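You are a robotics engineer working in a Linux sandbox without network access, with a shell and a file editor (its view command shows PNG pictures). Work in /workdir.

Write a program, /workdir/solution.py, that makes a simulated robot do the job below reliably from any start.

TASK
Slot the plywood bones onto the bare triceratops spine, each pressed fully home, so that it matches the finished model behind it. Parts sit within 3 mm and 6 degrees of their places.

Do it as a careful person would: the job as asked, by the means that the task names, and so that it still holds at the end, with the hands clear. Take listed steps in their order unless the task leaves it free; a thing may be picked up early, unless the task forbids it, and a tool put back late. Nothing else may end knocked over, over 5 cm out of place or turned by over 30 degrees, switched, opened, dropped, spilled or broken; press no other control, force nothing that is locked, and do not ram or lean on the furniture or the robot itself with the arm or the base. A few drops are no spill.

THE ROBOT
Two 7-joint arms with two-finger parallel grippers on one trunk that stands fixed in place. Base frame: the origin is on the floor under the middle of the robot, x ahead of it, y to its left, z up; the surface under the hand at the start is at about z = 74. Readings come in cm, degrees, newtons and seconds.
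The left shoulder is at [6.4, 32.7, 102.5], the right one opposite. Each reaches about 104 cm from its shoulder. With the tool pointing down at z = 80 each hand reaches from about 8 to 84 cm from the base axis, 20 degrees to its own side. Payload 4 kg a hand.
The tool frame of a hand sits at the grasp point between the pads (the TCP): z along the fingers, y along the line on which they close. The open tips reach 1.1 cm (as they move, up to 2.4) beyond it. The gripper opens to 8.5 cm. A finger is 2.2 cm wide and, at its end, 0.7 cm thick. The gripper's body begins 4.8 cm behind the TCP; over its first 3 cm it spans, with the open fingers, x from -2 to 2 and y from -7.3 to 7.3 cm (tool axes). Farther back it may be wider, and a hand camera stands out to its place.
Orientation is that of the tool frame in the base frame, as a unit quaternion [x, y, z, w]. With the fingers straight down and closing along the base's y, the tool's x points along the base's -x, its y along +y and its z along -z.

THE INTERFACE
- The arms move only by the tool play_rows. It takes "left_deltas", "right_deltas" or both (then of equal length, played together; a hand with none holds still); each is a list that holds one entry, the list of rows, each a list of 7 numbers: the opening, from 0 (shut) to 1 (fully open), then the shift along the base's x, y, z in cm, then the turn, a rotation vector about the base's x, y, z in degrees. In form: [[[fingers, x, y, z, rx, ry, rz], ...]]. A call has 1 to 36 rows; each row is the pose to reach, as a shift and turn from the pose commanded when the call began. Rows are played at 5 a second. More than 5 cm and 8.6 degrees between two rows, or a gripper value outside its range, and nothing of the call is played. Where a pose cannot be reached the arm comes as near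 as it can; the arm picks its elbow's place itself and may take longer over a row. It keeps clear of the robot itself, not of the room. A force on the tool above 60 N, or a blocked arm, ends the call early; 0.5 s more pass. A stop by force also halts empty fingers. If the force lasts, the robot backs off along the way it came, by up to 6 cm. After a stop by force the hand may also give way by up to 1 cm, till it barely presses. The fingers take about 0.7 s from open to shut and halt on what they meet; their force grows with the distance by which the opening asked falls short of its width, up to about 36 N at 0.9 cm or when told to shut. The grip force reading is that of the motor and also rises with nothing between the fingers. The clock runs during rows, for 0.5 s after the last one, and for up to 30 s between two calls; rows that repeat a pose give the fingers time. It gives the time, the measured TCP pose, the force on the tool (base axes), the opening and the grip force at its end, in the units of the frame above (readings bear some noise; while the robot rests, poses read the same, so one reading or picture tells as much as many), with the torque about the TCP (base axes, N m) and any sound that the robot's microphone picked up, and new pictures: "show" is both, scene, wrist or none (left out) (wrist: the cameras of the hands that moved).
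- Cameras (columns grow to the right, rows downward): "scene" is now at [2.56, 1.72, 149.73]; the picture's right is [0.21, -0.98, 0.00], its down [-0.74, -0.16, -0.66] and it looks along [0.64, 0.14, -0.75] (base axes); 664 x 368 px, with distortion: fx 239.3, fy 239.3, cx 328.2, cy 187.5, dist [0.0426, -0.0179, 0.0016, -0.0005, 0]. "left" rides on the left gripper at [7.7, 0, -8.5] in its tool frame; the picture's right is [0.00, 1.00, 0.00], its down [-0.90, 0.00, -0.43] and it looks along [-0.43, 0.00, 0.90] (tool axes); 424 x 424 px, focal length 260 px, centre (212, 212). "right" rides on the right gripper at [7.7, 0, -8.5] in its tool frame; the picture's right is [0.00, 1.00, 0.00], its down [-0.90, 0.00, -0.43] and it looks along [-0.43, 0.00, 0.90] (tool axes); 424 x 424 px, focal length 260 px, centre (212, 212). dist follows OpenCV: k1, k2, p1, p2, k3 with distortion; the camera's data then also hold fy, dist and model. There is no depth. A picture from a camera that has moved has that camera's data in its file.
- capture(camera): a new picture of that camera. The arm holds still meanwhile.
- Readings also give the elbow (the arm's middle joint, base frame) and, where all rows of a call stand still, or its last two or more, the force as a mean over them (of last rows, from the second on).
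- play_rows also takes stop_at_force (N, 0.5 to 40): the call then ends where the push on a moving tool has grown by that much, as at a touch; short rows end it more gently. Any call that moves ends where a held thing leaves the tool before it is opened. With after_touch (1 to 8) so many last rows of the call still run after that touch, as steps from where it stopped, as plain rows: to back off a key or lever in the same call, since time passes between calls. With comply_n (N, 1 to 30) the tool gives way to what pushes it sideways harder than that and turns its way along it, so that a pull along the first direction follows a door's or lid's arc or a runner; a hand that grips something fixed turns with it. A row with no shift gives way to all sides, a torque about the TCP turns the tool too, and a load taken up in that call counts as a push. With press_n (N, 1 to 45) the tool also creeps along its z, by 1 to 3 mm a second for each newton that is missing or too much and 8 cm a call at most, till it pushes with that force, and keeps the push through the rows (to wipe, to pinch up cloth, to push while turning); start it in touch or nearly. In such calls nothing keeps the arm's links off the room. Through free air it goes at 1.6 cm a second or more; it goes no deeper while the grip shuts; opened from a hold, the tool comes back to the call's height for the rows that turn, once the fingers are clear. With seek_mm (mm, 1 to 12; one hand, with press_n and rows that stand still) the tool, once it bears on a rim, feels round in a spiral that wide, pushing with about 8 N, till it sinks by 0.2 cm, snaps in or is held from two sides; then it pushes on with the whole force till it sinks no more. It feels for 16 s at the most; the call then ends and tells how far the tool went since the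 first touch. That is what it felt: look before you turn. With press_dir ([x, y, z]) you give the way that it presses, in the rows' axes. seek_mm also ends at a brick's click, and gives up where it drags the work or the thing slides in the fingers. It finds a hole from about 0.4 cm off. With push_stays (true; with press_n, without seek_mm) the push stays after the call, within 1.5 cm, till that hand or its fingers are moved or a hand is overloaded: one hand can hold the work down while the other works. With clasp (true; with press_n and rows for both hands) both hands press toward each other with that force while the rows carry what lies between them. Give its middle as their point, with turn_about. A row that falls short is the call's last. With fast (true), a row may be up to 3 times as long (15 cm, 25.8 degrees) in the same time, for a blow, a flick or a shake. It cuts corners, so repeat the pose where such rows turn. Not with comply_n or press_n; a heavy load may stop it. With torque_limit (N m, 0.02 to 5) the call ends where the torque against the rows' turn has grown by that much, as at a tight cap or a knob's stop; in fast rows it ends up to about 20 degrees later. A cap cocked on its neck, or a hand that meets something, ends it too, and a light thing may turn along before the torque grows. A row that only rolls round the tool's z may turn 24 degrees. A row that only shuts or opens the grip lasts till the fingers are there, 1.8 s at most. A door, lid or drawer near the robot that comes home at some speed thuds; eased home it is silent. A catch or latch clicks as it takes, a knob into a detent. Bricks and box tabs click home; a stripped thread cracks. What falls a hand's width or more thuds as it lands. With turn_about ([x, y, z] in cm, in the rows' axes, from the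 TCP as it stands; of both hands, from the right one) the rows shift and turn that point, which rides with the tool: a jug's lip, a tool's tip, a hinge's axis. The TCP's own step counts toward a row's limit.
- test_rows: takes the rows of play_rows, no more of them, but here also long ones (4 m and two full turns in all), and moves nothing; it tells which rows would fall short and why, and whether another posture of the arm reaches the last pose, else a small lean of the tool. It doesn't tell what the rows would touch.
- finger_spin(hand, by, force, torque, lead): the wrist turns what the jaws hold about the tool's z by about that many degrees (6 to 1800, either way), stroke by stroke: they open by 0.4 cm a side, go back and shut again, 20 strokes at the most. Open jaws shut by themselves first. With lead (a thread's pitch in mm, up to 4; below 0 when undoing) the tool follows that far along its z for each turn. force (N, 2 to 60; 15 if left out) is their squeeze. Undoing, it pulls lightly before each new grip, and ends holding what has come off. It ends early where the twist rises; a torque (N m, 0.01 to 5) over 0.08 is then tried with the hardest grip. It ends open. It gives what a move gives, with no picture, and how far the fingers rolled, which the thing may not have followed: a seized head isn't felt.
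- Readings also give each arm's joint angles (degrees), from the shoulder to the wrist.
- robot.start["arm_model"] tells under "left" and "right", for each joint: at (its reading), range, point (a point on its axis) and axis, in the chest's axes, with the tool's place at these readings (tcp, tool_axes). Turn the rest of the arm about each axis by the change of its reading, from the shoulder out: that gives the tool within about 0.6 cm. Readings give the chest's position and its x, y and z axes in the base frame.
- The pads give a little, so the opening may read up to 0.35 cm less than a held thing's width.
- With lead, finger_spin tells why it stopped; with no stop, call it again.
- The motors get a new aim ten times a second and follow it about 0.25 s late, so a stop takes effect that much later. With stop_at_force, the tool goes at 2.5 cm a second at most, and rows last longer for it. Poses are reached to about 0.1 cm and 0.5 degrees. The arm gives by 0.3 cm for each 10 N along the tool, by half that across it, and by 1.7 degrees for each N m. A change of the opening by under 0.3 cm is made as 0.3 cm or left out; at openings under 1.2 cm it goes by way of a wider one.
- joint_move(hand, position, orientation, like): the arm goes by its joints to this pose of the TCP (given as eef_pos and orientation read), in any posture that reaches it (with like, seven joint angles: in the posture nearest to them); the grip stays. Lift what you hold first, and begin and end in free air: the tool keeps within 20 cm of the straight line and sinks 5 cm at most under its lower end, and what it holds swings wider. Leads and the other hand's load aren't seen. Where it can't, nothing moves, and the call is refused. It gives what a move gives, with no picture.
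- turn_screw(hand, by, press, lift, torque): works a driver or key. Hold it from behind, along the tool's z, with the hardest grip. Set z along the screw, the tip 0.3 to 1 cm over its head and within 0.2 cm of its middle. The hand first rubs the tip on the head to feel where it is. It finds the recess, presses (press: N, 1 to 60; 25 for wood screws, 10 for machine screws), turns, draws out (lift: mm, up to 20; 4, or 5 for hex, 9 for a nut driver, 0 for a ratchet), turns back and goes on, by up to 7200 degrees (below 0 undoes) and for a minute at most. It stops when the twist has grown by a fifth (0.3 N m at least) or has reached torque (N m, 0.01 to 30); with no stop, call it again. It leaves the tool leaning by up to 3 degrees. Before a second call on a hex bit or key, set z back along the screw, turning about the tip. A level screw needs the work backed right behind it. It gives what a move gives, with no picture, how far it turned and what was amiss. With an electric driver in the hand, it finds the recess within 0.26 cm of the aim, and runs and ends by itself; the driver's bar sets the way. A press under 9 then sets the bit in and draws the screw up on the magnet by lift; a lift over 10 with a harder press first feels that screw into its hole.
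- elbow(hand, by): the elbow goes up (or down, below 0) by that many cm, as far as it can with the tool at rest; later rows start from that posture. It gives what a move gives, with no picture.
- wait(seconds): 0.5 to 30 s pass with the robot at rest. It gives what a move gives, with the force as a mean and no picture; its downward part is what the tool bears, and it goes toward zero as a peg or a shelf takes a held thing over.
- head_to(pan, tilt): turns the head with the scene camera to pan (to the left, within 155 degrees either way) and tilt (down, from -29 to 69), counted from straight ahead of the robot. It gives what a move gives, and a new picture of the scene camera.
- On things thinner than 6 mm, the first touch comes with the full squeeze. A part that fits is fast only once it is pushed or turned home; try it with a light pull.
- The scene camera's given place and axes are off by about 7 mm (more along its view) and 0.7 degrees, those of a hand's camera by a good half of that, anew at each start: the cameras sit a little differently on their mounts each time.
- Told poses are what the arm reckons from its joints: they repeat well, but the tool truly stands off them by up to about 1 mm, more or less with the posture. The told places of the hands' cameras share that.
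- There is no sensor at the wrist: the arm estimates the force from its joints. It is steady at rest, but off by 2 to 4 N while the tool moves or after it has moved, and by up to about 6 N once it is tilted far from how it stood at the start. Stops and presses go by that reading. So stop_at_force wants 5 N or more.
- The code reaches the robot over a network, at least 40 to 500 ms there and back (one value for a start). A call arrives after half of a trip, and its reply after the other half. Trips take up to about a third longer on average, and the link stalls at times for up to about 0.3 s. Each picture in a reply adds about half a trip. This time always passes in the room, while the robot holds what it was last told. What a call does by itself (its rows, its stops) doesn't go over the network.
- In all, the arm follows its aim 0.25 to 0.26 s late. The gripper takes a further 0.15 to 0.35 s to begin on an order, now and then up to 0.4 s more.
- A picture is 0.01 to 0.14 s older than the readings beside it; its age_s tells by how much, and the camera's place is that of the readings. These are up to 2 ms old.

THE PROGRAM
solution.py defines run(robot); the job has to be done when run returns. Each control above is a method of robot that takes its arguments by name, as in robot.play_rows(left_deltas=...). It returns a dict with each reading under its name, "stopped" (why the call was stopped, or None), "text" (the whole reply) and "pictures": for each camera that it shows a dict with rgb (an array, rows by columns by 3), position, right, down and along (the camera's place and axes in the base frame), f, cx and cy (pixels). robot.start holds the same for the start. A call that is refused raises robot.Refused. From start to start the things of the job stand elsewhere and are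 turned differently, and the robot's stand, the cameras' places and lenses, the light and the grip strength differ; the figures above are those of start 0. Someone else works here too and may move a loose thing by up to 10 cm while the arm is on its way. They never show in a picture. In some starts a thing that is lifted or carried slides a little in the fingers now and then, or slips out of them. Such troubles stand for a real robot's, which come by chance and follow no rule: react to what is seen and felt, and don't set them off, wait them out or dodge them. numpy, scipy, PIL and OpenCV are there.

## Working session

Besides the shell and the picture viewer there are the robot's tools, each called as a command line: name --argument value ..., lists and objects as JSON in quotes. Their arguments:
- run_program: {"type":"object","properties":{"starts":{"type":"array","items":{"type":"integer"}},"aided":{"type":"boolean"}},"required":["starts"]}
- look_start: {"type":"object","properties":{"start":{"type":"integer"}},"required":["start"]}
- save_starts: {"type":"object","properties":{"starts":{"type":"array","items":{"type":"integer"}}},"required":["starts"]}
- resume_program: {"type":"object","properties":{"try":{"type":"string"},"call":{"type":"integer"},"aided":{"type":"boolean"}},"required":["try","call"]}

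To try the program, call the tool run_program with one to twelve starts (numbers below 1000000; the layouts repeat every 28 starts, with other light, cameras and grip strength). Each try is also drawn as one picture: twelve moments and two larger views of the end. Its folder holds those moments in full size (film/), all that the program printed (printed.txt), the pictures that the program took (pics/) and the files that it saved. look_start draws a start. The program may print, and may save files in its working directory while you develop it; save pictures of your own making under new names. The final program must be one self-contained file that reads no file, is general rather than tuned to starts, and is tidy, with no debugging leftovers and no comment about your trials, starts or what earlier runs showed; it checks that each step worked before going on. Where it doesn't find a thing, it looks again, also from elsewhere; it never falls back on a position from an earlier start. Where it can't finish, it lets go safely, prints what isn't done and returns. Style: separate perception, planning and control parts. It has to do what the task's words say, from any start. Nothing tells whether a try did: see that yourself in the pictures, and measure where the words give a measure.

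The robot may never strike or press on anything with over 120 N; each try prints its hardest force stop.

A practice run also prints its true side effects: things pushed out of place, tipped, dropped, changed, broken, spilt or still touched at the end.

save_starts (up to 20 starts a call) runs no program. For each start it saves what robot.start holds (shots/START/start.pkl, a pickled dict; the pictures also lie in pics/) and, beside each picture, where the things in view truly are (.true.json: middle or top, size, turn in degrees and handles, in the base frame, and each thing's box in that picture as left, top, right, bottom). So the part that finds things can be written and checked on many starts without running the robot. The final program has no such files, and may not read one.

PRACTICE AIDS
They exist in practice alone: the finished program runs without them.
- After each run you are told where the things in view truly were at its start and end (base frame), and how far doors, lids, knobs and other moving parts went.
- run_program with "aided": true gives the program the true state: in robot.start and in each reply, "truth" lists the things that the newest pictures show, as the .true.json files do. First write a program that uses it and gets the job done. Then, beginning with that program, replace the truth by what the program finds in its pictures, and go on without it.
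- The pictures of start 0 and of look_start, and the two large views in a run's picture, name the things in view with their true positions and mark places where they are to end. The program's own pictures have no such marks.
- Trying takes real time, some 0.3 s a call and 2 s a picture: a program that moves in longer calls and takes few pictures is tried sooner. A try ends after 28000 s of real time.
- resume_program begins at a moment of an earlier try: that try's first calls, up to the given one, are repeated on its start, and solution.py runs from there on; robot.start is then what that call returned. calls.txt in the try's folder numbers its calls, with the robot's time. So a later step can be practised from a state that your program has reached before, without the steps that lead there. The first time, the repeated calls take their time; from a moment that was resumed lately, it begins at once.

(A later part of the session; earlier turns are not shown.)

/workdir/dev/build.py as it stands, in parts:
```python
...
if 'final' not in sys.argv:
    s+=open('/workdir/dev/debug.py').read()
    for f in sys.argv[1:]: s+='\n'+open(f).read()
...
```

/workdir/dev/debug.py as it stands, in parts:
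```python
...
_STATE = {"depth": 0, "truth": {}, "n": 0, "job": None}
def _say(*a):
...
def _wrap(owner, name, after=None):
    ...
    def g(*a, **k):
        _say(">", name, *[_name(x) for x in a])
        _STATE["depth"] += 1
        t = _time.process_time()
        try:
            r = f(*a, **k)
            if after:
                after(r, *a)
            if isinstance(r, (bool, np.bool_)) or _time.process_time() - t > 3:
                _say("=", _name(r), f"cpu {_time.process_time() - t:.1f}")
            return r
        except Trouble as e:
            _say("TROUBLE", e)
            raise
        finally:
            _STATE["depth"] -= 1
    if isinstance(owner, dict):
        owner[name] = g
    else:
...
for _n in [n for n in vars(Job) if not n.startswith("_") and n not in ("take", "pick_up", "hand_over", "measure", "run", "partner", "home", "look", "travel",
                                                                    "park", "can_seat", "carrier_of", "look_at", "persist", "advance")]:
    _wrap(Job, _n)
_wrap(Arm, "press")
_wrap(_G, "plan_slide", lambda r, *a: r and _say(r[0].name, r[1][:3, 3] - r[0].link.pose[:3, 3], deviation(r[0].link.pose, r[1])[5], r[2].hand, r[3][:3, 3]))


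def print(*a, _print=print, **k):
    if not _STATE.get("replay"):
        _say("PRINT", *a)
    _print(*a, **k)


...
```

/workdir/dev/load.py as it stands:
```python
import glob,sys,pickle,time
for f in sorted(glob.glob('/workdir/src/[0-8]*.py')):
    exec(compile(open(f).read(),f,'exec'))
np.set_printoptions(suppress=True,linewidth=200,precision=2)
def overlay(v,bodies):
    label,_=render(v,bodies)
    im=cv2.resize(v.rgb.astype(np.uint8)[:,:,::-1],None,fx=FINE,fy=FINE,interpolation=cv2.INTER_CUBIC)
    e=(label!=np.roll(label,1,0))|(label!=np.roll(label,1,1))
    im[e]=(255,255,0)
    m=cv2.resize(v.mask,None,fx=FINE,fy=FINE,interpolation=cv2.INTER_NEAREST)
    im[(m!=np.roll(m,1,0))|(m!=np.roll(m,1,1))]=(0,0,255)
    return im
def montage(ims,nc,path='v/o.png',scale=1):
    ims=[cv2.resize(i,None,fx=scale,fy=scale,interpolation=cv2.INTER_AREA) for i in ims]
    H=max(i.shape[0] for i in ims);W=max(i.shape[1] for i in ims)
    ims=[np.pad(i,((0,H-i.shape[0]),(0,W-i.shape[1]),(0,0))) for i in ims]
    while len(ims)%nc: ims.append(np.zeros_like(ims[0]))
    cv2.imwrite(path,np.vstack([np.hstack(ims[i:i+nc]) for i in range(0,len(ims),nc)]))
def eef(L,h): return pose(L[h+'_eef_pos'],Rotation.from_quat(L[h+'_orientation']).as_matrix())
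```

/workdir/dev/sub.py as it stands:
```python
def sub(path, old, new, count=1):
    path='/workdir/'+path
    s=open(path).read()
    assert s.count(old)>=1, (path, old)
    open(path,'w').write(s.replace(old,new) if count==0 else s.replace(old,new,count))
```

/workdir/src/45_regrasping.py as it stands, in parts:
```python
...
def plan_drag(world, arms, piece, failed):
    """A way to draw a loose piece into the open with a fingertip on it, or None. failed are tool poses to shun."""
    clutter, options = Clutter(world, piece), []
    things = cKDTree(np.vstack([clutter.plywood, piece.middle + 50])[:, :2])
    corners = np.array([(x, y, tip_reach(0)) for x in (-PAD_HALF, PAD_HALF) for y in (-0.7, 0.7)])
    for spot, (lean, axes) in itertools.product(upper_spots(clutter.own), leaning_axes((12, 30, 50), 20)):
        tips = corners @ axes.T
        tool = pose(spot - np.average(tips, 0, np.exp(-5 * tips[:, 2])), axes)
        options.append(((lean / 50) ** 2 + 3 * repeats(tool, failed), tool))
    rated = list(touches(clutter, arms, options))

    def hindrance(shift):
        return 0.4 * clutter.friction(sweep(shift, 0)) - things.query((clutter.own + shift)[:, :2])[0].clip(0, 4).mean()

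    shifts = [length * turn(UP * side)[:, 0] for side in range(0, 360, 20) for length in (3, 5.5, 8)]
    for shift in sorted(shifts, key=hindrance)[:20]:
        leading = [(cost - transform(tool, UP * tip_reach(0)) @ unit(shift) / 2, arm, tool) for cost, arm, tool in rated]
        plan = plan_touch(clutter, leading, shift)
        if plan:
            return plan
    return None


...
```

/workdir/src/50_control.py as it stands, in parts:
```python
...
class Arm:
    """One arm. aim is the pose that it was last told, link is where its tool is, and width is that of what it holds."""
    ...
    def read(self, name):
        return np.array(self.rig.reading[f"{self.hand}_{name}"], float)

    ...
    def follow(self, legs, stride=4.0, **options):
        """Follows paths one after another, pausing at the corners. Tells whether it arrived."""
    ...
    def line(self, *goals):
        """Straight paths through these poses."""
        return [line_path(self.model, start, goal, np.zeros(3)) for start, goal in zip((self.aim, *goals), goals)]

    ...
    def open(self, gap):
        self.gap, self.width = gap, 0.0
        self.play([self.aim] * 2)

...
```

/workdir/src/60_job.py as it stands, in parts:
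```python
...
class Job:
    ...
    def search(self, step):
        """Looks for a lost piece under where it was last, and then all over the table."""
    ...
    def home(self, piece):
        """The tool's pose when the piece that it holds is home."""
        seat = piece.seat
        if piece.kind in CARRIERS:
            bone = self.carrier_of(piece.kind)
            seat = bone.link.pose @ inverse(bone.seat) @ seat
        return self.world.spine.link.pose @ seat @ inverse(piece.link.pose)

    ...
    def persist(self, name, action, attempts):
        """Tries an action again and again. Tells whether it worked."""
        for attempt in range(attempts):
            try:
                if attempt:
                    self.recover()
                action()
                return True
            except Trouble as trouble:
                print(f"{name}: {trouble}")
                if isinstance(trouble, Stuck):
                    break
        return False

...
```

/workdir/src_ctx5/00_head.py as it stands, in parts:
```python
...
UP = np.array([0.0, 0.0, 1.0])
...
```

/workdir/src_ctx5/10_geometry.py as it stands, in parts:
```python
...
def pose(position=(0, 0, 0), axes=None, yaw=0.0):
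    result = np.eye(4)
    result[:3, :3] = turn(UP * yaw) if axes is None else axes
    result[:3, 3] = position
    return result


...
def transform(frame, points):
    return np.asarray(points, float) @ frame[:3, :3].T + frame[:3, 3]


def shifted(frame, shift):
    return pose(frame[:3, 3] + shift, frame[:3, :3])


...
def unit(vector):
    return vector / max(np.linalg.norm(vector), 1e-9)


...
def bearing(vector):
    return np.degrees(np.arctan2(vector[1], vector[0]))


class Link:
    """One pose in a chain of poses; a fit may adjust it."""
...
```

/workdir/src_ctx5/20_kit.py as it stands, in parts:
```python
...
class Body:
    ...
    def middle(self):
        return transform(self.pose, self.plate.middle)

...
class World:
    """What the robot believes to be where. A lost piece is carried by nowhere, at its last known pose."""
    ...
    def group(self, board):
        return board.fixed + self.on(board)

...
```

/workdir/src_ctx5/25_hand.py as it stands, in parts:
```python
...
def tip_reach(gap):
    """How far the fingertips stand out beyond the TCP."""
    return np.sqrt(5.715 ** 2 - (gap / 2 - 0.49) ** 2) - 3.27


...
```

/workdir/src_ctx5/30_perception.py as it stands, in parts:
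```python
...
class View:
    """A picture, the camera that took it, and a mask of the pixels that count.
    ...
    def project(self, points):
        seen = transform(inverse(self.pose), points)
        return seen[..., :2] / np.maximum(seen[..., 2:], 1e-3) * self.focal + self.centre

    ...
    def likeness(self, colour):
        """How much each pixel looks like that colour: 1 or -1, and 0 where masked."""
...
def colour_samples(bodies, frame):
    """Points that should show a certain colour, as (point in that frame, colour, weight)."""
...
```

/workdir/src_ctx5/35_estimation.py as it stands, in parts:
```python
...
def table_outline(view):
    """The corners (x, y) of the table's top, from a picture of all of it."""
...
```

View /workdir/v/o.png

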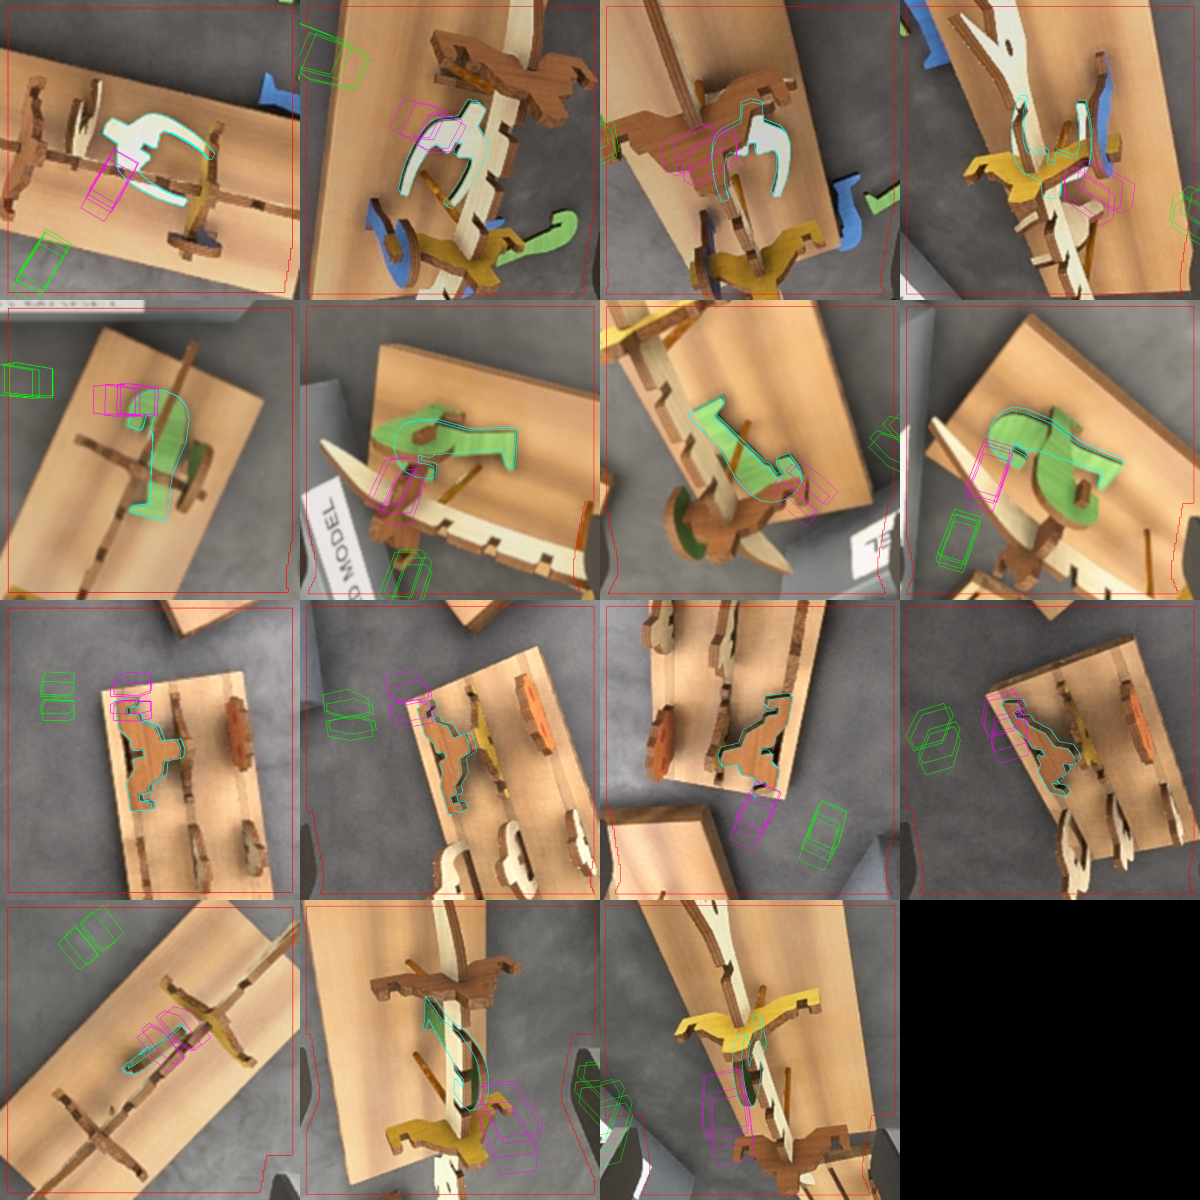

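```bash
cd /workdir && export OMP_NUM_THREADS=1 OPENBLAS_NUM_THREADS=1 && python3 - <<'E'
exec(open('dev/sub.py').read())
sub('src/45_regrasping.py','''        leading = [(cost - transform(tool, UP * tip_reach(0)) @ unit(shift) / 2, arm, tool) for cost, arm, tool in rated]
''','''        leading = [(cost + (piece.middle - transform(tool, UP * tip_reach(0))) @ unit(shift) / 2, arm, tool)
                   for cost, arm, tool in rated]
''')
sub('src/60_job.py','''            except Trouble as trouble:
                print(f"{name}: {trouble}")''','''            except Exception as trouble:
                print(f"{name}: {trouble}")''')
sub('dev/debug.py','''            _say("TROUBLE", e)
            raise
''','''            _say("TROUBLE", e)
            raise
        except Exception:
            _say("CRASH", _tb.format_exc()[-900:])
            raise
''')
sub('dev/debug.py','''"look_at", "persist", "advance")]:''','''"look_at", "persist", "press")]:''')
sub('dev/debug.py','''_wrap(Arm, "press")
''','''_wrap(Arm, "press")
for _n in ("plan_drag", "plan_push"):
    _wrap(_G, _n, lambda r, *a: _say(*((r.arm.hand, f"cost {r.cost:.1f}", "tip", transform(r.tool, UP * 2.44), "dir", r.tool[:3, 2], "in", r.entry, "by", r.leave) if r else ["none"])))
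''')
E
cat > dev/d3.py <<'E'
# practice only: leaves some pieces unpressed and some loose ones ungripped, to practise the fingertip moves
_press, _real_pickup = Arm.press, plan_pickup


def _lazy_press(self, home):
    if self.width and _STATE["rng"].random() < 0.35:
        _say("LAZY")
        self.follow(self.line(shifted(home, UP * (self.aim[2, 3] - home[2, 3])), shifted(home, UP * 0.25)), 0.3, stop_at_force=5)
        return self.tool[2, 3] < home[2, 3] + 0.6
    return _press(self, home)


def plan_pickup(world, arms, piece, seat, failed):
    if not failed and piece.middle[2] < 83 and abs(piece.pose[2, 2]) < 0.97 and _STATE["rng"].random() < 0.5:
        _say("FORCED DRAG")
        return None
    return _real_pickup(world, arms, piece, seat, failed)


Arm.press = _lazy_press
E
python3 dev/build.py dev/d2.py dev/d3.py
```

```text
2850 lines
```

run_program --starts '[57,59,60,62,63,65,67,68,70,71,73,74]' --aided true

```text
start 57: the program ran to its end; ended at 1621 s after 600 calls; force stops 0; side effects: none; picture: runs/012_start57/film.png
truly, at the start (base frame, cm): dinosaur spine middle [57.8, -3.2, 80.8], turned 2.0 degrees; middle rib middle [49.9, 25.5, 78.1], turned -147.0 degrees; long rib middle [53.2, 28.5, 78.9], turned -147.0 degrees; short rib middle [46.2, 23.1, 77.4], turned -147.0 degrees; brown hip bone middle [58.3, 20.5, 77.3], turned -147.0 degrees; green hind leg middle [71.4, -29.5, 79.6], turned -64.0 degrees; green hind leg middle [74.9, -36.7, 79.6], turned -64.0 degrees; yellow shoulder bone middle [54.6, 18.1, 77.3], turned -147.0 degrees; blue foreleg middle [66.9, -31.6, 79.3], turned -64.0 degrees; blue foreleg middle [70.4, -38.8, 79.3], turned -64.0 degrees; orange frill middle [51.2, 15.3, 77.7],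 turned -147.0 degrees; bone holder middle [52.5, 21.4, 74.9], turned -57.0 degrees
truly, at the end (base frame, cm): dinosaur spine middle [57.8, -3.2, 80.8], turned 2.0 degrees; middle rib middle [54.2, -3.4, 85.4], turned -178.0 degrees; long rib middle [57.0, -3.2, 84.6], turned -178.0 degrees; short rib middle [59.8, -3.1, 85.8], turned -178.0 degrees; brown hip bone middle [51.4, -3.5, 86.1], turned -177.0 degrees; green hind leg middle [50.4, 0.0, 81.8], turned 3.0 degrees; green hind leg middle [50.7, -7.0, 81.8], turned 3.0 degrees; yellow shoulder bone middle [62.6, -3.0, 85.6], turned -178.0 degrees; blue foreleg middle [63.7, -6.5, 81.4], turned 2.0 degrees; blue foreleg middle [63.4, 0.5, 81.4], turned 2.0 degrees; orange frill middle [53.6, 16.8, 76.1], turned -127.0 degrees
getting ready: not found: spine
getting ready: not found: spine
hip bone: the piece slipped out of the left hand
hind leg: the piece slipped out of the right hand
hind leg: it lay where it could not be gripped
foreleg: the piece slipped out of the right hand
foreleg: the fingers did not find it in its holder
foreleg: it lay where it could not be gripped
frill: the piece slipped out of the right hand
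frill: it is lost
frill: it is lost
frill: it is lost
Not done: a frill is not on the spine.
done 9 CPU 288 calls 600 t 1620.7

start 59: the program ran to its end; ended at 1146 s after 442 calls; force stops 0; side effects: none; picture: runs/012_start59/film.png
truly, at the start (base frame, cm): dinosaur spine middle [61.2, -5.6, 80.8], turned -64.0 degrees; middle rib middle [59.6, 28.3, 78.1], turned -171.0 degrees; long rib middle [63.8, 29.7, 78.9], turned -171.0 degrees; short rib middle [55.3, 27.6, 77.4], turned -171.0 degrees; brown hip bone middle [65.3, 20.3, 77.3], turned -171.0 degrees; green hind leg middle [57.6, -32.8, 79.6], turned -101.0 degrees; green hind leg middle [56.1, -40.6, 79.6], turned -101.0 degrees; yellow shoulder bone middle [60.9, 19.6, 77.3], turned -171.0 degrees; blue foreleg middle [52.7, -31.8, 79.3], turned -101.0 degrees; blue foreleg middle [51.2, -39.7, 79.3], turned -101.0 degrees; orange frill middle [56.7, 18.5, 77.7], turned -171.0 degrees; bone holder middle [60.3, 23.6, 74.9], turned -81.0 degrees; leg holder middle [54.4, -36.2, 74.9], turned -101.0 degrees
truly, at the end (base frame, cm): dinosaur spine middle [61.2, -5.7, 80.8], turned -64.0 degrees; middle rib middle [59.7, -2.5, 85.4], turned -64.0 degrees; long rib middle [60.9, -5.0, 84.6], turned -64.0 degrees; short rib middle [62.1, -7.5, 85.8], turned 117.0 degrees; brown hip bone middle [58.4, 0.0, 86.1], turned -64.0 degrees; green hind leg middle [54.9, -0.7, 81.8], turned -64.0 degrees; green hind leg middle [61.2, 2.4, 81.8], turned -64.0 degrees; yellow shoulder bone middle [63.4, -10.0, 85.6], turned -63.0 degrees; blue foreleg middle [60.7, -12.4, 81.4], turned -63.0 degrees; blue foreleg middle [66.9, -9.3, 81.4], turned -64.0 degrees; orange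 frill middle [64.9, -13.1, 86.1], turned 116.0 degrees; leg holder middle [54.0, -36.2, 74.9], turned -99.0 degrees
foreleg: the piece slipped out of the right hand
foreleg: it lay where it could not be gripped
foreleg: it is not seen to be home
long rib: the piece slipped out of the left hand
long rib: it has not snapped home
short rib: the piece slipped out of the left hand
done 10 CPU 180 calls 442 t 1146.2

start 60: the program ran to its end; ended at 1047 s after 393 calls; force stops 0; side effects: none; picture: runs/012_start60/film.png
truly, at the start (base frame, cm): dinosaur spine middle [64.6, -10.3, 80.8], turned 12.0 degrees; middle rib middle [55.8, 24.3, 78.1], turned 140.0 degrees; long rib middle [59.6, 22.1, 78.9], turned 140.0 degrees; short rib middle [52.4, 27.1, 77.4], turned 140.0 degrees; brown hip bone middle [53.6, 14.8, 77.3], turned 140.0 degrees; green hind leg middle [60.4, -31.5, 79.6], turned -82.0 degrees; green hind leg middle [61.5, -39.4, 79.6], turned -82.0 degrees; yellow shoulder bone middle [50.2, 17.6, 77.3], turned 140.0 degrees; blue foreleg middle [55.4, -32.2, 79.3], turned -82.0 degrees; blue foreleg middle [56.6, -40.1, 79.3], turned -82.0 degrees; orange frill middle [46.5, 20.0, 77.7], turned 140.0 degrees; bone holder middle [52.7, 20.6, 74.9], turned -130.0 degrees; leg holder middle [58.5, -35.8, 74.9], turned -82.0 degrees
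truly, at the end (base frame, cm): dinosaur spine middle [64.6, -10.3, 80.8], turned 12.0 degrees; middle rib middle [61.2, -11.1, 85.4], turned 12.0 degrees; long rib middle [63.9, -10.5, 84.6], turned 12.0 degrees; short rib middle [66.7, -9.9, 85.8], turned -168.0 degrees; brown hip bone middle [58.4, -11.6, 86.1], turned 12.0 degrees; green hind leg middle [58.3, -15.2, 81.8], turned 12.0 degrees; green hind leg middle [56.9, -8.4, 81.8], turned 12.0 degrees; yellow shoulder bone middle [69.4, -9.3, 85.6], turned -168.0 degrees; blue foreleg middle [71.0, -12.6, 81.4], turned 12.0 degrees; blue foreleg middle [69.6, -5.7, 81.4], turned 12.0 degrees; orange frill middle [72.7, -8.6, 86.1], turned -168.0 degrees; leg holder middle [58.6, -35.8, 74.9], turned -82.0 degrees
hip bone: the piece slipped out of the right hand
foreleg: the piece slipped out of the right hand
short rib: the piece slipped out of the right hand
short rib: it lay where it could not be gripped
done 10 CPU 145 calls 393 t 1046.9

start 62: the program ran to its end; ended at 1478 s after 525 calls; force stops 3, the hardest at 60 N; side effects: none; picture: runs/012_start62/film.png
truly, at the start (base frame, cm): dinosaur spine middle [58.1, 5.7, 80.8], turned -105.0 degrees; middle rib middle [65.7, 39.5, 78.1], turned 152.0 degrees; long rib middle [69.9, 38.1, 78.9], turned 152.0 degrees; short rib middle [61.8, 41.6, 77.4], turned 152.0 degrees; brown hip bone middle [65.5, 29.7, 77.3], turned 152.0 degrees; green hind leg middle [67.3, -21.8, 79.6], turned -61.0 degrees; green hind leg middle [71.2, -28.9, 79.6], turned -61.0 degrees; yellow shoulder bone middle [61.6, 31.7, 77.3], turned 152.0 degrees; blue foreleg middle [62.9, -24.2, 79.3], turned -61.0 degrees; blue foreleg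 middle [66.8, -31.3, 79.3], turned -61.0 degrees; orange frill middle [57.4, 33.4, 77.7], turned 152.0 degrees; leg holder middle [67.0, -26.5, 74.9], turned -61.0 degrees; bone holder middle [63.4, 35.3, 74.9], turned -118.0 degrees
truly, at the end (base frame, cm): dinosaur spine middle [57.3, 6.1, 80.8], turned -104.0 degrees; middle rib middle [58.2, 9.5, 85.4], turned 76.0 degrees; long rib middle [57.5, 6.8, 84.6], turned 75.0 degrees; short rib middle [56.8, 4.1, 85.8], turned 76.0 degrees; brown hip bone middle [58.9, 12.2, 86.1], turned 75.0 degrees; green hind leg middle [62.5, 12.2, 81.8], turned -105.0 degrees; green hind leg middle [55.7, 13.9, 81.8], turned -105.0 degrees; yellow shoulder bone middle [56.1, 1.4, 85.6], turned 75.0 degrees; blue foreleg middle [59.3, -0.4, 81.4], turned -105.0 degrees; blue foreleg middle [52.5, 1.4, 81.4], turned -104.0 degrees; orange frill middle [55.3, -1.9, 86.1], turned 76.0 degrees; bone holder middle [63.3, 35.3, 74.9], turned -118.0 degrees
hip bone: the piece slipped out of the left hand
hip bone: it lay where it could not be gripped
hip bone: it lay where it could not be gripped
hip bone: it lay where it could not be gripped
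hip bone: it lay where it could not be gripped
hip bone: it lay where it could not be gripped
hip bone: it lay where it could not be gripped
hip bone: it lay where it could not be gripped
hip bone: it lay where it could not be gripped
hind leg: the grasp does not suit its seat
hind leg: the piece slipped out of the right hand
done 10 CPU 363 calls 525 t 1478.0

start 63: the program ran to its end; ended at 775 s after 324 calls; force stops 0; side effects: none; picture: runs/012_start63/film.png
truly, at the start (base frame, cm): dinosaur spine middle [63.2, -2.4, 80.8], turned 39.0 degrees; middle rib middle [68.1, 34.8, 78.1], turned 173.0 degrees; long rib middle [72.6, 35.0, 78.9], turned 173.0 degrees; short rib middle [63.8, 35.3, 77.4], turned 173.0 degrees; brown hip bone middle [71.4, 25.5, 77.3], turned 173.0 degrees; green hind leg middle [72.6, -29.3, 79.6], turned -91.0 degrees; green hind leg middle [72.4, -37.3, 79.6], turned -91.0 degrees; yellow shoulder bone middle [67.1, 26.0, 77.3], turned 173.0 degrees; blue foreleg middle [67.6, -29.2, 79.3], turned -91.0 degrees; blue foreleg middle [67.4, -37.2, 79.3], turned -91.0 degrees; orange frill middle [62.6, 26.1, 77.7], turned 173.0 degrees; bone holder middle [67.5, 30.0, 74.9], turned -97.0 degrees
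truly, at the end (base frame, cm): dinosaur spine middle [63.3, -2.4, 80.8], turned 39.0 degrees; middle rib middle [60.5, -4.7, 85.4], turned 39.0 degrees; long rib middle [62.7, -2.9, 84.6], turned 39.0 degrees; short rib middle [64.8, -1.1, 85.8], turned 39.0 degrees; brown hip bone middle [58.3, -6.4, 86.1], turned -141.0 degrees; green hind leg middle [59.8, -9.7, 81.8], turned 39.0 degrees; green hind leg middle [55.4, -4.2, 81.8], turned 39.0 degrees; yellow shoulder bone middle [67.0, 0.6, 85.6], turned 39.0 degrees; blue foreleg middle [70.0, -1.5, 81.4], turned 39.0 degrees; blue foreleg middle [65.6, 3.9, 81.4], turned 39.0 degrees; orange frill middle [69.7, 2.8, 86.1], turned -141.0 degrees
shoulder bone: the piece slipped out of the left hand
hind leg: it is not seen to be home
middle rib: the piece slipped out of the left hand
done 10 CPU 119 calls 324 t 774.9

start 65: the program ran to its end; ended at 975 s after 377 calls; force stops 0; side effects: none; picture: runs/012_start65/film.png
truly, at the start (base frame, cm): dinosaur spine middle [70.9, 2.1, 80.8], turned -94.0 degrees; middle rib middle [56.2, 35.5, 78.1], turned -169.0 degrees; long rib middle [60.4, 37.0, 78.9], turned -169.0 degrees; short rib middle [51.9, 34.7, 77.4], turned -169.0 degrees; brown hip bone middle [62.1, 27.7, 77.3], turned -169.0 degrees; green hind leg middle [71.3, -23.2, 79.6], turned -62.0 degrees; green hind leg middle [75.1, -30.3, 79.6], turned -62.0 degrees; yellow shoulder bone middle [57.8, 26.9, 77.3], turned -169.0 degrees; blue foreleg middle [66.9, -25.6, 79.3], turned -62.0 degrees; blue foreleg middle [70.7, -32.6, 79.3], turned -62.0 degrees; orange frill middle [53.6, 25.6, 77.7], turned -169.0 degrees; bone holder middle [57.1, 30.8, 74.9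], turned -79.0 degrees; leg holder middle [71.0, -27.9, 74.9], turned -62.0 degrees
truly, at the end (base frame, cm): dinosaur spine middle [66.6, 1.9, 80.8], turned -94.0 degrees; middle rib middle [66.8, 5.4, 85.4], turned -94.0 degrees; long rib middle [66.6, 2.6, 84.6], turned -94.0 degrees; short rib middle [66.5, -0.2, 85.8], turned -93.0 degrees; brown hip bone middle [67.0, 8.2, 86.1], turned -94.0 degrees; green hind leg middle [70.6, 8.8, 81.8], turned -94.0 degrees; green hind leg middle [63.6, 9.3, 81.8], turned -94.0 degrees; yellow shoulder bone middle [66.3, -3.0, 85.6], turned -94.0 degrees; blue foreleg middle [69.7, -4.2, 81.4], turned -94.0 degrees; blue foreleg middle [62.7, -3.7, 81.4], turned -94.0 degrees; orange frill middle [66.0, -6.4, 86.1], turned -94.0 degrees; bone holder middle [57.1, 30.8, 74.9], turned -79.0 degrees
shoulder bone: the piece slipped out of the left hand
hind leg: it has not snapped home
frill: it has not snapped home
done 10 CPU 169 calls 377 t 975.1

start 67: the program ran to its end; ended at 1496 s after 510 calls; force stops 0; side effects: none; picture: runs/012_start67/film.png
truly, at the start (base frame, cm): dinosaur spine middle [64.5, 8.9, 80.8], turned -109.0 degrees; middle rib middle [62.6, 47.5, 78.1], turned 154.0 degrees; long rib middle [66.8, 46.2, 78.9], turned 154.0 degrees; short rib middle [58.6, 49.5, 77.4], turned 154.0 degrees; brown hip bone middle [62.6, 37.7, 77.3], turned 154.0 degrees; green hind leg middle [59.2, -16.9, 79.6], turned -93.0 degrees; green hind leg middle [58.8, -24.9, 79.6], turned -93.0 degrees; yellow shoulder bone middle [58.7, 39.6, 77.3], turned 154.0 degrees; blue foreleg middle [54.2, -16.6, 79.3], turned -93.0 degrees; blue foreleg middle [53.8, -24.6, 79.3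], turned -93.0 degrees; orange frill middle [54.5, 41.1, 77.7], turned 154.0 degrees; leg holder middle [56.5, -20.7, 74.9], turned -93.0 degrees; bone holder middle [60.5, 43.2, 74.9], turned -116.0 degrees
truly, at the end (base frame, cm): dinosaur spine middle [64.5, 8.9, 80.8], turned -109.0 degrees; middle rib middle [65.7, 12.3, 85.4], turned -109.0 degrees; long rib middle [64.8, 9.6, 84.6], turned 71.0 degrees; short rib middle [63.8, 7.0, 85.8], turned 71.0 degrees; brown hip bone middle [66.6, 14.9, 86.1], turned 71.0 degrees; green hind leg middle [70.2, 14.6, 81.8], turned -109.0 degrees; green hind leg middle [63.6, 16.8, 81.8], turned -109.0 degrees; yellow shoulder bone middle [62.9, 4.3, 85.6], turned 71.0 degrees; blue foreleg middle [59.3, 4.6, 81.4], turned -109.0 degrees; blue foreleg middle [65.9, 2.3, 81.4], turned -109.0 degrees; orange frill middle [61.8, 1.1, 86.1], turned 71.0 degrees; bone holder middle [60.6, 43.4, 74.9], turned -117.0 degrees
hind leg: the piece slipped out of the left hand
hind leg: the piece slipped out of the left hand
hind leg: it lay where it could not be gripped
foreleg: the piece slipped out of the right hand
foreleg: the fingers did not find it in its holder
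foreleg: it lay where it could not be gripped
middle rib: the grasp does not suit its seat
short rib: the piece slipped out of the left hand
short rib: it is not seen to be home
done 10 CPU 263 calls 510 t 1496.3

start 68: the program ran to its end; ended at 1226 s after 476 calls; force stops 0; side effects: none; picture: runs/012_start68/film.png
truly, at the start (base frame, cm): dinosaur spine middle [51.2, 2.2, 80.8], turned -135.0 degrees; middle rib middle [45.9, 42.2, 78.1], turned -158.0 degrees; long rib middle [49.7, 44.5, 78.9], turned -158.0 degrees; short rib middle [41.8, 40.6, 77.4], turned -158.0 degrees; brown hip bone middle [53.2, 35.7, 77.3], turned -158.0 degrees; green hind leg middle [63.9, -25.4, 79.6], turned -78.0 degrees; green hind leg middle [65.6, -33.2, 79.6], turned -78.0 degrees; yellow shoulder bone middle [49.2, 34.1, 77.3], turned -158.0 degrees; blue foreleg middle [59.0, -26.5, 79.3], turned -78.0 degrees; blue foreleg middle [60.7, -34.3, 79.3], turned -78.0 degrees; orange frill middle [45.3, 32.0, 77.7], turned -158.0 degrees; bone holder middle [47.7, 37.8, 74.9], turned -68.0 degrees; leg holder middle [62.3, -29.8, 74.9], turned -78.0 degrees
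truly, at the end (base frame, cm): dinosaur spine middle [51.2, 2.2, 80.8], turned -135.0 degrees; middle rib middle [53.7, 4.7, 85.4], turned -135.0 degrees; long rib middle [51.7, 2.7, 84.6], turned 45.0 degrees; short rib middle [49.7, 0.8, 85.8], turned -136.0 degrees; brown hip bone middle [55.7, 6.7, 86.1], turned 45.0 degrees; green hind leg middle [58.8, 4.8, 81.8], turned -135.0 degrees; green hind leg middle [53.9, 9.8, 81.8], turned -135.0 degrees; yellow shoulder bone middle [47.8, -1.2, 85.6], turned -135.0 degrees; blue foreleg middle [49.5, -4.3, 81.4], turned -135.0 degrees; blue foreleg middle [44.6, 0.6, 81.4], turned -135.0 degrees; orange frill middle [45.3, -3.6, 86.1], turned -135.0 degrees; bone holder middle [48.1, 37.9, 74.9], turned -67.0 degrees
hip bone: the piece slipped out of the left hand
hip bone: it lay where it could not be gripped
shoulder bone: the piece slipped out of the left hand
shoulder bone: it lay where it could not be gripped
hind leg: it has not snapped home
hind leg: it is not seen to be home
long rib: the piece slipped out of the left hand
done 10 CPU 214 calls 476 t 1225.5

start 70: the program ran to its end; ended at 943 s after 361 calls; force stops 0; side effects: none; picture: runs/012_start70/film.png
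truly, at the start (base frame, cm): dinosaur spine middle [71.1, -2.4, 80.8], turned -66.0 degrees; middle rib middle [68.1, 35.8, 78.1], turned 165.0 degrees; long rib middle [72.5, 35.3, 78.9], turned 165.0 degrees; short rib middle [63.8, 36.9, 77.4], turned 165.0 degrees; brown hip bone middle [70.0, 26.1, 77.3], turned 165.0 degrees; green hind leg middle [60.2, -29.2, 79.6], turned -102.0 degrees; green hind leg middle [58.5, -37.0, 79.6], turned -102.0 degrees; yellow shoulder bone middle [65.8, 27.3, 77.3], turned 165.0 degrees; blue foreleg middle [55.3, -28.1, 79.3], turned -102.0 degrees; blue foreleg middle [53.6, -36.0, 79.3], turned -102.0 degrees; orange frill middle [61.4, 27.9, 77.7], turned 165.0 degrees; leg holder middle [56.9, -32.6, 74.9], turned -102.0 degrees
truly, at the end (base frame, cm): dinosaur spine middle [67.5, -2.4, 80.8], turned -86.0 degrees; middle rib middle [67.3, 1.1, 85.4], turned 94.0 degrees; long rib middle [67.5, -1.7, 84.6], turned 94.0 degrees; short rib middle [67.7, -4.4, 85.8], turned 94.0 degrees; brown hip bone middle [67.1, 3.9, 86.1], turned -86.0 degrees; green hind leg middle [70.6, 5.0, 81.8], turned -87.0 degrees; green hind leg middle [63.6, 4.6, 81.8], turned -86.0 degrees; yellow shoulder bone middle [67.8, -7.2, 85.6], turned 94.0 degrees; blue foreleg middle [71.4, -8.0, 81.4], turned -86.0 degrees; blue foreleg middle [64.4, -8.4, 81.4], turned -86.0 degrees; orange frill middle [68.1, -10.6, 86.1], turned 94.0 degrees; leg holder middle [55.5, -28.2, 74.9], turned -82.0 degrees
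shoulder bone: the piece slipped out of the left hand
frill: it has not snapped home
done 10 CPU 233 calls 361 t 942.6

start 71: the program ran to its end; ended at 824 s after 336 calls; force stops 0; side effects: none; picture: runs/012_start71/film.png
truly, at the start (base frame, cm): dinosaur spine middle [61.6, -7.6, 80.8], turned -76.0 degrees; middle rib middle [59.0, 29.4, 78.1], turned -178.0 degrees; long rib middle [63.3, 30.3, 78.9], turned -178.0 degrees; short rib middle [54.6, 29.2, 77.4], turned -178.0 degrees; brown hip bone middle [63.7, 20.8, 77.3], turned -178.0 degrees; green hind leg middle [68.8, -32.7, 79.6], turned -91.0 degrees; green hind leg middle [68.7, -40.7, 79.6], turned -91.0 degrees; yellow shoulder bone middle [59.3, 20.6, 77.3], turned -178.0 degrees; blue foreleg middle [63.8, -32.7, 79.3], turned -91.0 degrees; blue foreleg middle [63.7, -40.7, 79.3], turned -91.0 degrees; orange frill middle [55.0, 19.9, 77.7], turned -178.0 degrees; bone holder middle [59.2, 24.6, 74.9], turned -88.0 degrees
truly, at the end (base frame, cm): dinosaur spine middle [61.6, -7.6, 80.8], turned -76.0 degrees; middle rib middle [60.7, -4.2, 85.4], turned -75.0 degrees; long rib middle [61.4, -6.9, 84.6], turned 104.0 degrees; short rib middle [62.1, -9.6, 85.8], turned -75.0 degrees; brown hip bone middle [60.0, -1.5, 86.1], turned -76.0 degrees; green hind leg middle [63.2, 0.2, 81.8], turned -76.0 degrees; green hind leg middle [56.4, -1.5, 81.8], turned -76.0 degrees; yellow shoulder bone middle [62.8, -12.3, 85.6], turned -76.0 degrees; blue foreleg middle [59.7, -14.1, 81.4], turned -76.0 degrees; blue foreleg middle [66.5, -12.4, 81.4], turned -76.0 degrees; orange frill middle [63.7, -15.6, 86.1], turned 104.0 degrees
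long rib: the piece slipped out of the left hand
long rib: it lay where it could not be gripped
done 10 CPU 112 calls 336 t 823.8

start 73: the program ran to its end; ended at 1021 s after 376 calls; force stops 0; side effects: none; picture: runs/012_start73/film.png
truly, at the start (base frame, cm): dinosaur spine middle [51.6, -4.2, 80.8], turned -26.0 degrees; middle rib middle [54.2, 37.0, 78.1], turned -170.0 degrees; long rib middle [58.4, 38.5, 78.9], turned -170.0 degrees; short rib middle [49.8, 36.2, 77.4], turned -170.0 degrees; brown hip bone middle [60.1, 29.1, 77.3], turned -170.0 degrees; green hind leg middle [56.3, -32.3, 79.6], turned -120.0 degrees; green hind leg middle [52.2, -39.2, 79.6], turned -120.0 degrees; yellow shoulder bone middle [55.7, 28.4, 77.3], turned -170.0 degrees; blue foreleg middle [52.0, -29.8, 79.3], turned -120.0 degrees; blue foreleg middle [47.9, -36.7, 79.3], turned -120.0 degrees; orange frill middle [51.5, 27.1, 77.7], turned -170.0 degrees; bone holder middle [55.0, 32.3, 74.9], turned -80.0 degrees; leg holder middle [52.1, -34.5, 74.9], turned -120.0 degrees; finished model middle [91.3, 0.4, 90.6], turned -115.0 degrees
truly, at the end (base frame, cm): dinosaur spine middle [51.7, -4.2, 80.8], turned -26.0 degrees; middle rib middle [48.4, -2.7, 85.4], turned -25.0 degrees; long rib middle [51.0, -3.9, 84.6], turned -26.0 degrees; short rib middle [53.5, -5.1, 85.8], turned 154.0 degrees; brown hip bone middle [45.9, -1.5, 86.1], turned 154.0 degrees; green hind leg middle [43.6, -4.3, 81.8], turned -26.0 degrees; green hind leg middle [46.7, 2.0, 81.8], turned -26.0 degrees; yellow shoulder bone middle [56.0, -6.3, 85.6], turned -26.0 degrees; blue foreleg middle [55.4, -9.9, 81.4], turned -26.0 degrees; blue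 foreleg middle [58.4, -3.6, 81.4], turned -25.0 degrees; orange frill middle [59.1, -7.8, 86.1], turned 154.0 degrees; leg holder middle [52.1, -34.5, 74.9], turned -120.0 degrees; bone holder middle [57.6, 30.0, 74.9], turned -86.0 degrees
hip bone: the piece slipped out of the left hand
hip bone: it lay where it could not be gripped
hind leg: it is not seen to be home
middle rib: the piece slipped out of the left hand
middle rib: it lay where it could not be gripped
done 10 CPU 161 calls 376 t 1020.5

start 74: the program ran to its end; ended at 1290 s after 507 calls; force stops 0; side effects: none; picture: runs/012_start74/film.png
truly, at the start (base frame, cm): dinosaur spine middle [57.2, -15.2, 80.8], turned -155.0 degrees; middle rib middle [60.2, 17.8, 78.1], turned -153.0 degrees; long rib middle [63.8, 20.5, 78.9], turned -153.0 degrees; short rib middle [56.3, 15.8, 77.4], turned -153.0 degrees; brown hip bone middle [68.2, 12.0, 77.3], turned -153.0 degrees; green hind leg middle [64.7, -37.5, 79.6], turned -117.0 degrees; green hind leg middle [61.0, -44.6, 79.6], turned -117.0 degrees; yellow shoulder bone middle [64.3, 10.0, 77.3], turned -153.0 degrees; blue foreleg middle [60.2, -35.2, 79.3], turned -117.0 degrees; blue foreleg middle [56.6, -42.3, 79.3], turned -117.0 degrees; orange frill middle [60.6, 7.5, 77.7], turned -153.0 degrees; leg holder middle [60.6, -39.8, 74.9], turned -117.0 degrees; bone holder middle [62.4, 13.6, 74.9], turned -63.0 degrees
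truly, at the end (base frame, cm): dinosaur spine middle [57.2, -15.2, 80.8], turned -155.0 degrees; middle rib middle [60.5, -13.7, 85.4], turned -155.0 degrees; long rib middle [57.9, -14.9, 84.6], turned -155.0 degrees; short rib middle [55.4, -16.1, 85.8], turned -155.0 degrees; brown hip bone middle [63.0, -12.6, 86.1], turned -155.0 degrees; green hind leg middle [62.3, -9.0, 81.8], turned -155.0 degrees; green hind leg middle [65.3, -15.4, 81.8], turned -155.0 degrees; yellow shoulder bone middle [52.8, -17.3, 85.6], turned -156.0 degrees; blue foreleg middle [50.5, -14.5, 81.4], turned -155.0 degrees; blue foreleg middle [53.4, -20.8, 81.4], turned -156.0 degrees; orange frill middle [49.7, -18.7, 86.1], turned -155.0 degrees; leg holder middle [60.5, -39.8, 74.9], turned -117.0 degrees
hip bone: the piece slipped out of the left hand
hip bone: it lay where it could not be gripped
hind leg: it has not snapped home
foreleg: the piece slipped out of the right hand
middle rib: the piece slipped out of the left hand
short rib: the piece slipped out of the left hand
done 10 CPU 227 calls 507 t 1290.3
```

```bash
cd /workdir; grep -c CRASH runs/012*/trace.txt | tr '\n' ' '; sed -n 1,60p runs/012_start57/trace.txt | cut -c1-170; sed -n 290,330p src/30_perception.py; ls runs/012_start57/pics | head -8
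```

```text
runs/012_start57/trace.txt:0 runs/012_start59/trace.txt:0 runs/012_start60/trace.txt:0 runs/012_start62/trace.txt:0 runs/012_start63/trace.txt:0 runs/012_start65/trace.txt:0 runs/012_start67/trace.txt:0 runs/012_start68/trace.txt:0 runs/012_start70/trace.txt:0 runs/012_start71/trace.txt:0 runs/012_start73/trace.txt:0 runs/012_start74/trace.txt:0 > get_ready 
  > straighten  left
    #1 t8 l 0rjoint_move [ 35.31  52.1  104.96] F [ 1.2 -1.5 -0.2] gap 8.52 [-29, 6, 5, 99, -1, 75, 1] 
  > straighten  right
    #2 t16 r 0rjoint_move [ 35.4  -52.09 104.95] F [ 0.1 -0.9 -0.1] gap 8.52 [-34, 6, -1, 99, 0, 74, 0] 
  > overview 
    #3 head_to {'pan': 0, 'tilt': 50}
    > survey  
      bone holder [52. 20. 74.] -55.0
      leg holder [ 71. -35.  74.] -65.0
      spine [-0.57  0.    0.  ] 0.0 ERR [-58.38   3.2 ] -2.0
      finished model [96.24 -0.48 83.  ] -115.0
    #4 head_to {'pan': 15, 'tilt': 42}
    > survey  
      bone holder [52. 20. 74.] -55.0
      leg holder [ 71. -35.  74.] -65.0
      spine [-0.57  0.    0.  ] 0.0 ERR [-58.38   3.2 ] -2.0
      finished model [96.24 -0.48 83.  ] -115.0
    #5 head_to {'pan': -15, 'tilt': 42}
    > survey  
      bone holder [52. 20. 74.] -55.0
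      leg holder [ 71. -35.  74.] -65.0
      spine [-0.57  0.    0.  ] 0.0 ERR [-58.38   3.2 ] -2.0
      finished model [96.24 -0.48 83.  ] -115.0
    TROUBLE not found: spine
  TROUBLE not found: spine
PRINT getting ready: not found: spine
> recover 
  > get_clear  left
  > get_clear  right
> get_ready 
  > straighten  left
    #6 t22 l 0rjoint_move [ 35.33  52.08 104.95] F [-0.6  0.2  0.1] gap 8.52 [-29, 6, 5, 99, -1, 75, 1] 
  > straighten  right
    #7 t23 r 0rjoint_move [ 35.4  -52.09 104.95] F [ 0.1 -1.  -0.2] gap 8.52 [-34, 6, -1, 99, 0, 74, 0] 
  > overview 
    #8 head_to {'pan': 0, 'tilt': 50}
    > survey  
      bone holder [52. 20. 74.] -55.0
      leg holder [ 71. -35.  74.] -65.0
      spine [-0.57  0.    0.  ] 0.0 ERR [-58.38   3.2 ] -2.0
      finished model [96.24 -0.48 83.  ] -115.0
    #9 head_to {'pan': 15, 'tilt': 42}
    > survey  
      bone holder [52. 20. 74.] -55.0
      leg holder [ 71. -35.  74.] -65.0
      spine [-0.57  0.    0.  ] 0.0 ERR [-58.38   3.2 ] -2.0
      finished model [96.24 -0.48 83.  ] -115.0
    #10 head_to {'pan': -15, 'tilt': 42}
    > survey  
      bone holder [52. 20. 74.] -55.0
      leg holder [ 71. -35.  74.] -65.0
      spine [-0.57  0.    0.  ] 0.0 ERR [-58.38   3.2 ] -2.0
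      finished model [96.24 -0.48 83.  ] -115.0
    TROUBLE not found: spine
  TROUBLE not found: spine
PRINT getting ready: not found: spine
> recover 
  > get_clear  left
  > get_clear  right
    for body in bodies:
        plate, to_frame = body.plate, inverse(frame) @ body.pose
        if plate.colour == "wood":
            length, width, height = plate.high
            for x, y in itertools.product(np.linspace(0.7 - length, length - 0.7, 9), np.linspace(0.7 - width, width - 0.7, 5)):
                groups["wood"].append((transform(to_frame, (x, y, height)), "wood"))
            for share, side in itertools.product(np.linspace(-1, 1, 9), (-1, 1)):
                for x, y in ((share * length, side * (width + 1.8)), (side * (length + 1.8), share * width)):
                    groups["surround"].append((transform(to_frame, (x, y, height / 2)), "grey"))
        elif plate is not POST:
            groups["ply"] += [(transform(to_frame, (x, 0, z)), plate.colour) for x, z in plate.inner_points(1.1)]
    groups = [group for group in groups.values() if group]
    return [(point, colour, 1 / len(group) / len(groups)) for group in groups for point, colour in group]


def search(view, samples, height, low, high, step, count=1):
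    """The level poses within an area that best explain the colours, as (score, pose)."""
    pad = int(max(np.linalg.norm(point[:2]) for point, _, _ in samples) / step) + 2
    xs, ys = (np.arange(-pad, (high[i] - low[i]) / step + pad + 1) * step + low[i] for i in (0, 1))
    shape = len(xs) - 2 * pad, len(ys) - 2 * pad
    keys = [(round(point[2] / step) * step, colour) for point, colour, _ in samples]
    maps = {colour: view.likeness(colour) for colour in {colour for _, colour in keys}}
    layers = {(z, colour): view.sample(maps[colour], np.stack(np.broadcast_arrays(xs[:, None], ys, height + z), -1))
              for z, colour in set(keys)}
    points, yaws = np.array([point for point, _, _ in samples]), np.arange(0, 360, 5)
    scores = np.zeros((len(yaws), *shape), np.float32)
    for score, yaw in zip(scores, yaws):
        cells = np.round(transform(pose(yaw=yaw), points)[:, :2] / step).astype(int) + pad
        for (i, j), key, (_, _, weight) in zip(cells, keys, samples):
            score += weight * layers[key][i:i + shape[0], j:j + shape[1]]
    results, apart = [], int(3 / step)
    for _ in range(count):
        k, i, j = np.unravel_index(scores.argmax(), scores.shape)
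        results.append((float(scores[k, i, j]), pose((xs[i + pad], ys[j + pad], height), yaw=yaws[k])))
        scores[np.abs(wrapped(yaws - yaws[k])) < 40, max(i - apart, 0):i + apart + 1, max(j - apart, 0):j + apart + 1] = -1
    return results
000_left.json
000_left.png
000_right.json
000_right.png
000_scene.json
000_scene.png
005_scene.json
005_scene.png
```

```bash
cd /workdir && export OMP_NUM_THREADS=1 OPENBLAS_NUM_THREADS=1 && sed -n 60,85p runs/012_start57/trace.txt | cut -c1-150; cat > dev/s1.py <<'E'
exec(open('dev/load.py').read())
st,log=pickle.load(open(f'runs/{sys.argv[1]}/log.pkl','rb'))
pics=[r['pictures']['scene'] for n,k,r in log if n=='head_to']
ims=[]
for pic in pics[:2]:
    v=View(pic,Link()); w=World(); w.table_top=table_outline(v); low,high=w.table_top.min(0),w.table_top.max(0); print(low,high)
    for b in [w.spine]+w.holders:
        print(b.name,[(round(s,2),p[:2,3].tolist(),round(bearing(p[:,0]))) for s,p in search(v,colour_samples(w.group(b),b.link.pose),74,low,(88,high[1]),1.0,4)])
    c=v.project(np.array([60,0,76.])).astype(int); sl=np.s_[c[1]-70:c[1]+50,c[0]-120:c[0]+120]
    ims+=[cv2.resize(x,None,fx=2.5,fy=2.5) for x in (v.rgb.astype(np.uint8)[...,::-1][sl],*[np.dstack([((v.likeness(k)+1)*127).astype(np.uint8)]*3)[sl] for k in ('wood','pale')])]
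montage([ims[i] for i in (0,3,1,4,2,5)],2)
E
python3 dev/s1.py 012_start57
```

```text
  > get_clear  right
> get_ready 
  > straighten  left
    #11 t28 l 0rjoint_move [ 35.33  52.08 104.95] F [-0.4  0.1  0.1] gap 8.52 [-29, 6, 5, 99, -1, 75, 1] 
  > straighten  right
    #12 t29 r 0rjoint_move [ 35.4  -52.09 104.95] F [-0.1 -1.  -0.3] gap 8.52 [-34, 6, -1, 99, 0, 74, 0] 
  > overview 
    #13 head_to {'pan': 0, 'tilt': 50}
    > survey  
      bone holder [52. 20. 74.] -55.0
      leg holder [ 71. -35.  74.] -65.0
      spine [-0.57  0.    0.  ] 0.0 ERR [-58.38   3.2 ] -2.0
      finished model [96.24 -0.48 83.  ] -115.0
    #14 head_to {'pan': 15, 'tilt': 42}
    > survey  
      bone holder [52. 20. 74.] -55.0
      leg holder [ 71. -35.  74.] -65.0
      spine [59.43 -4.05 74.  ] 5.0 ERR [ 1.63 -0.85] 3.0
      finished model [96.24 -0.48 83.  ] -115.0
  > prepare  left
    > visit  left bone holder 
      #15 t36 l 10r [54.61 24.43 95.6 ] F [-1.1 -0.2  0.7] gap 8.52 [6, 30, -6, 84, 3, 66, -73] 
      #16 capture {'camera': 'left'}
      > locate  bone holder  
        fit [0.17 0.7 ] slack [ 0.    0.02 -0.23  0.11 -0.01 -0.03]
        bone holder [52.75 21.71 74.  ] -57.2 ERR [0.25 0.31] -0.2
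[ 23. -66.] [114.  63.]
spine [(0.28, [70.0, -65.0], -40), (0.28, [28.0, 60.0], 0), (0.27, [58.0, -66.0], -45), (0.27, [69.0, 63.0], -155)]
bone holder [(0.53, [52.0, 20.0], -55), (0.39, [52.0, 25.0], -135), (0.35, [49.0, -7.0], 100), (0.33, [49.0, -3.0], -90)]
leg holder [(0.23, [71.0, -35.0], -65), (0.18, [47.0, -5.0], 90), (0.18, [47.0, -5.0], -90), (0.13, [71.0, -4.0], 90)]
[ 24. -67.] [115.  63.]
spine [(0.32, [74.0, -67.0], -45), (0.28, [29.0, 62.0], 0), (0.28, [61.0, -67.0], -45), (0.28, [28.0, 60.0], -165)]
bone holder [(0.54, [53.0, 20.0], -60), (0.39, [52.0, 25.0], -135), (0.36, [50.0, -7.0], 90), (0.34, [50.0, -3.0], -90)]
leg holder [(0.25, [71.0, -35.0], -65), (0.18, [48.0, -5.0], 90), (0.18, [48.0, -5.0], -90), (0.14, [72.0, -4.0], 90)]
```

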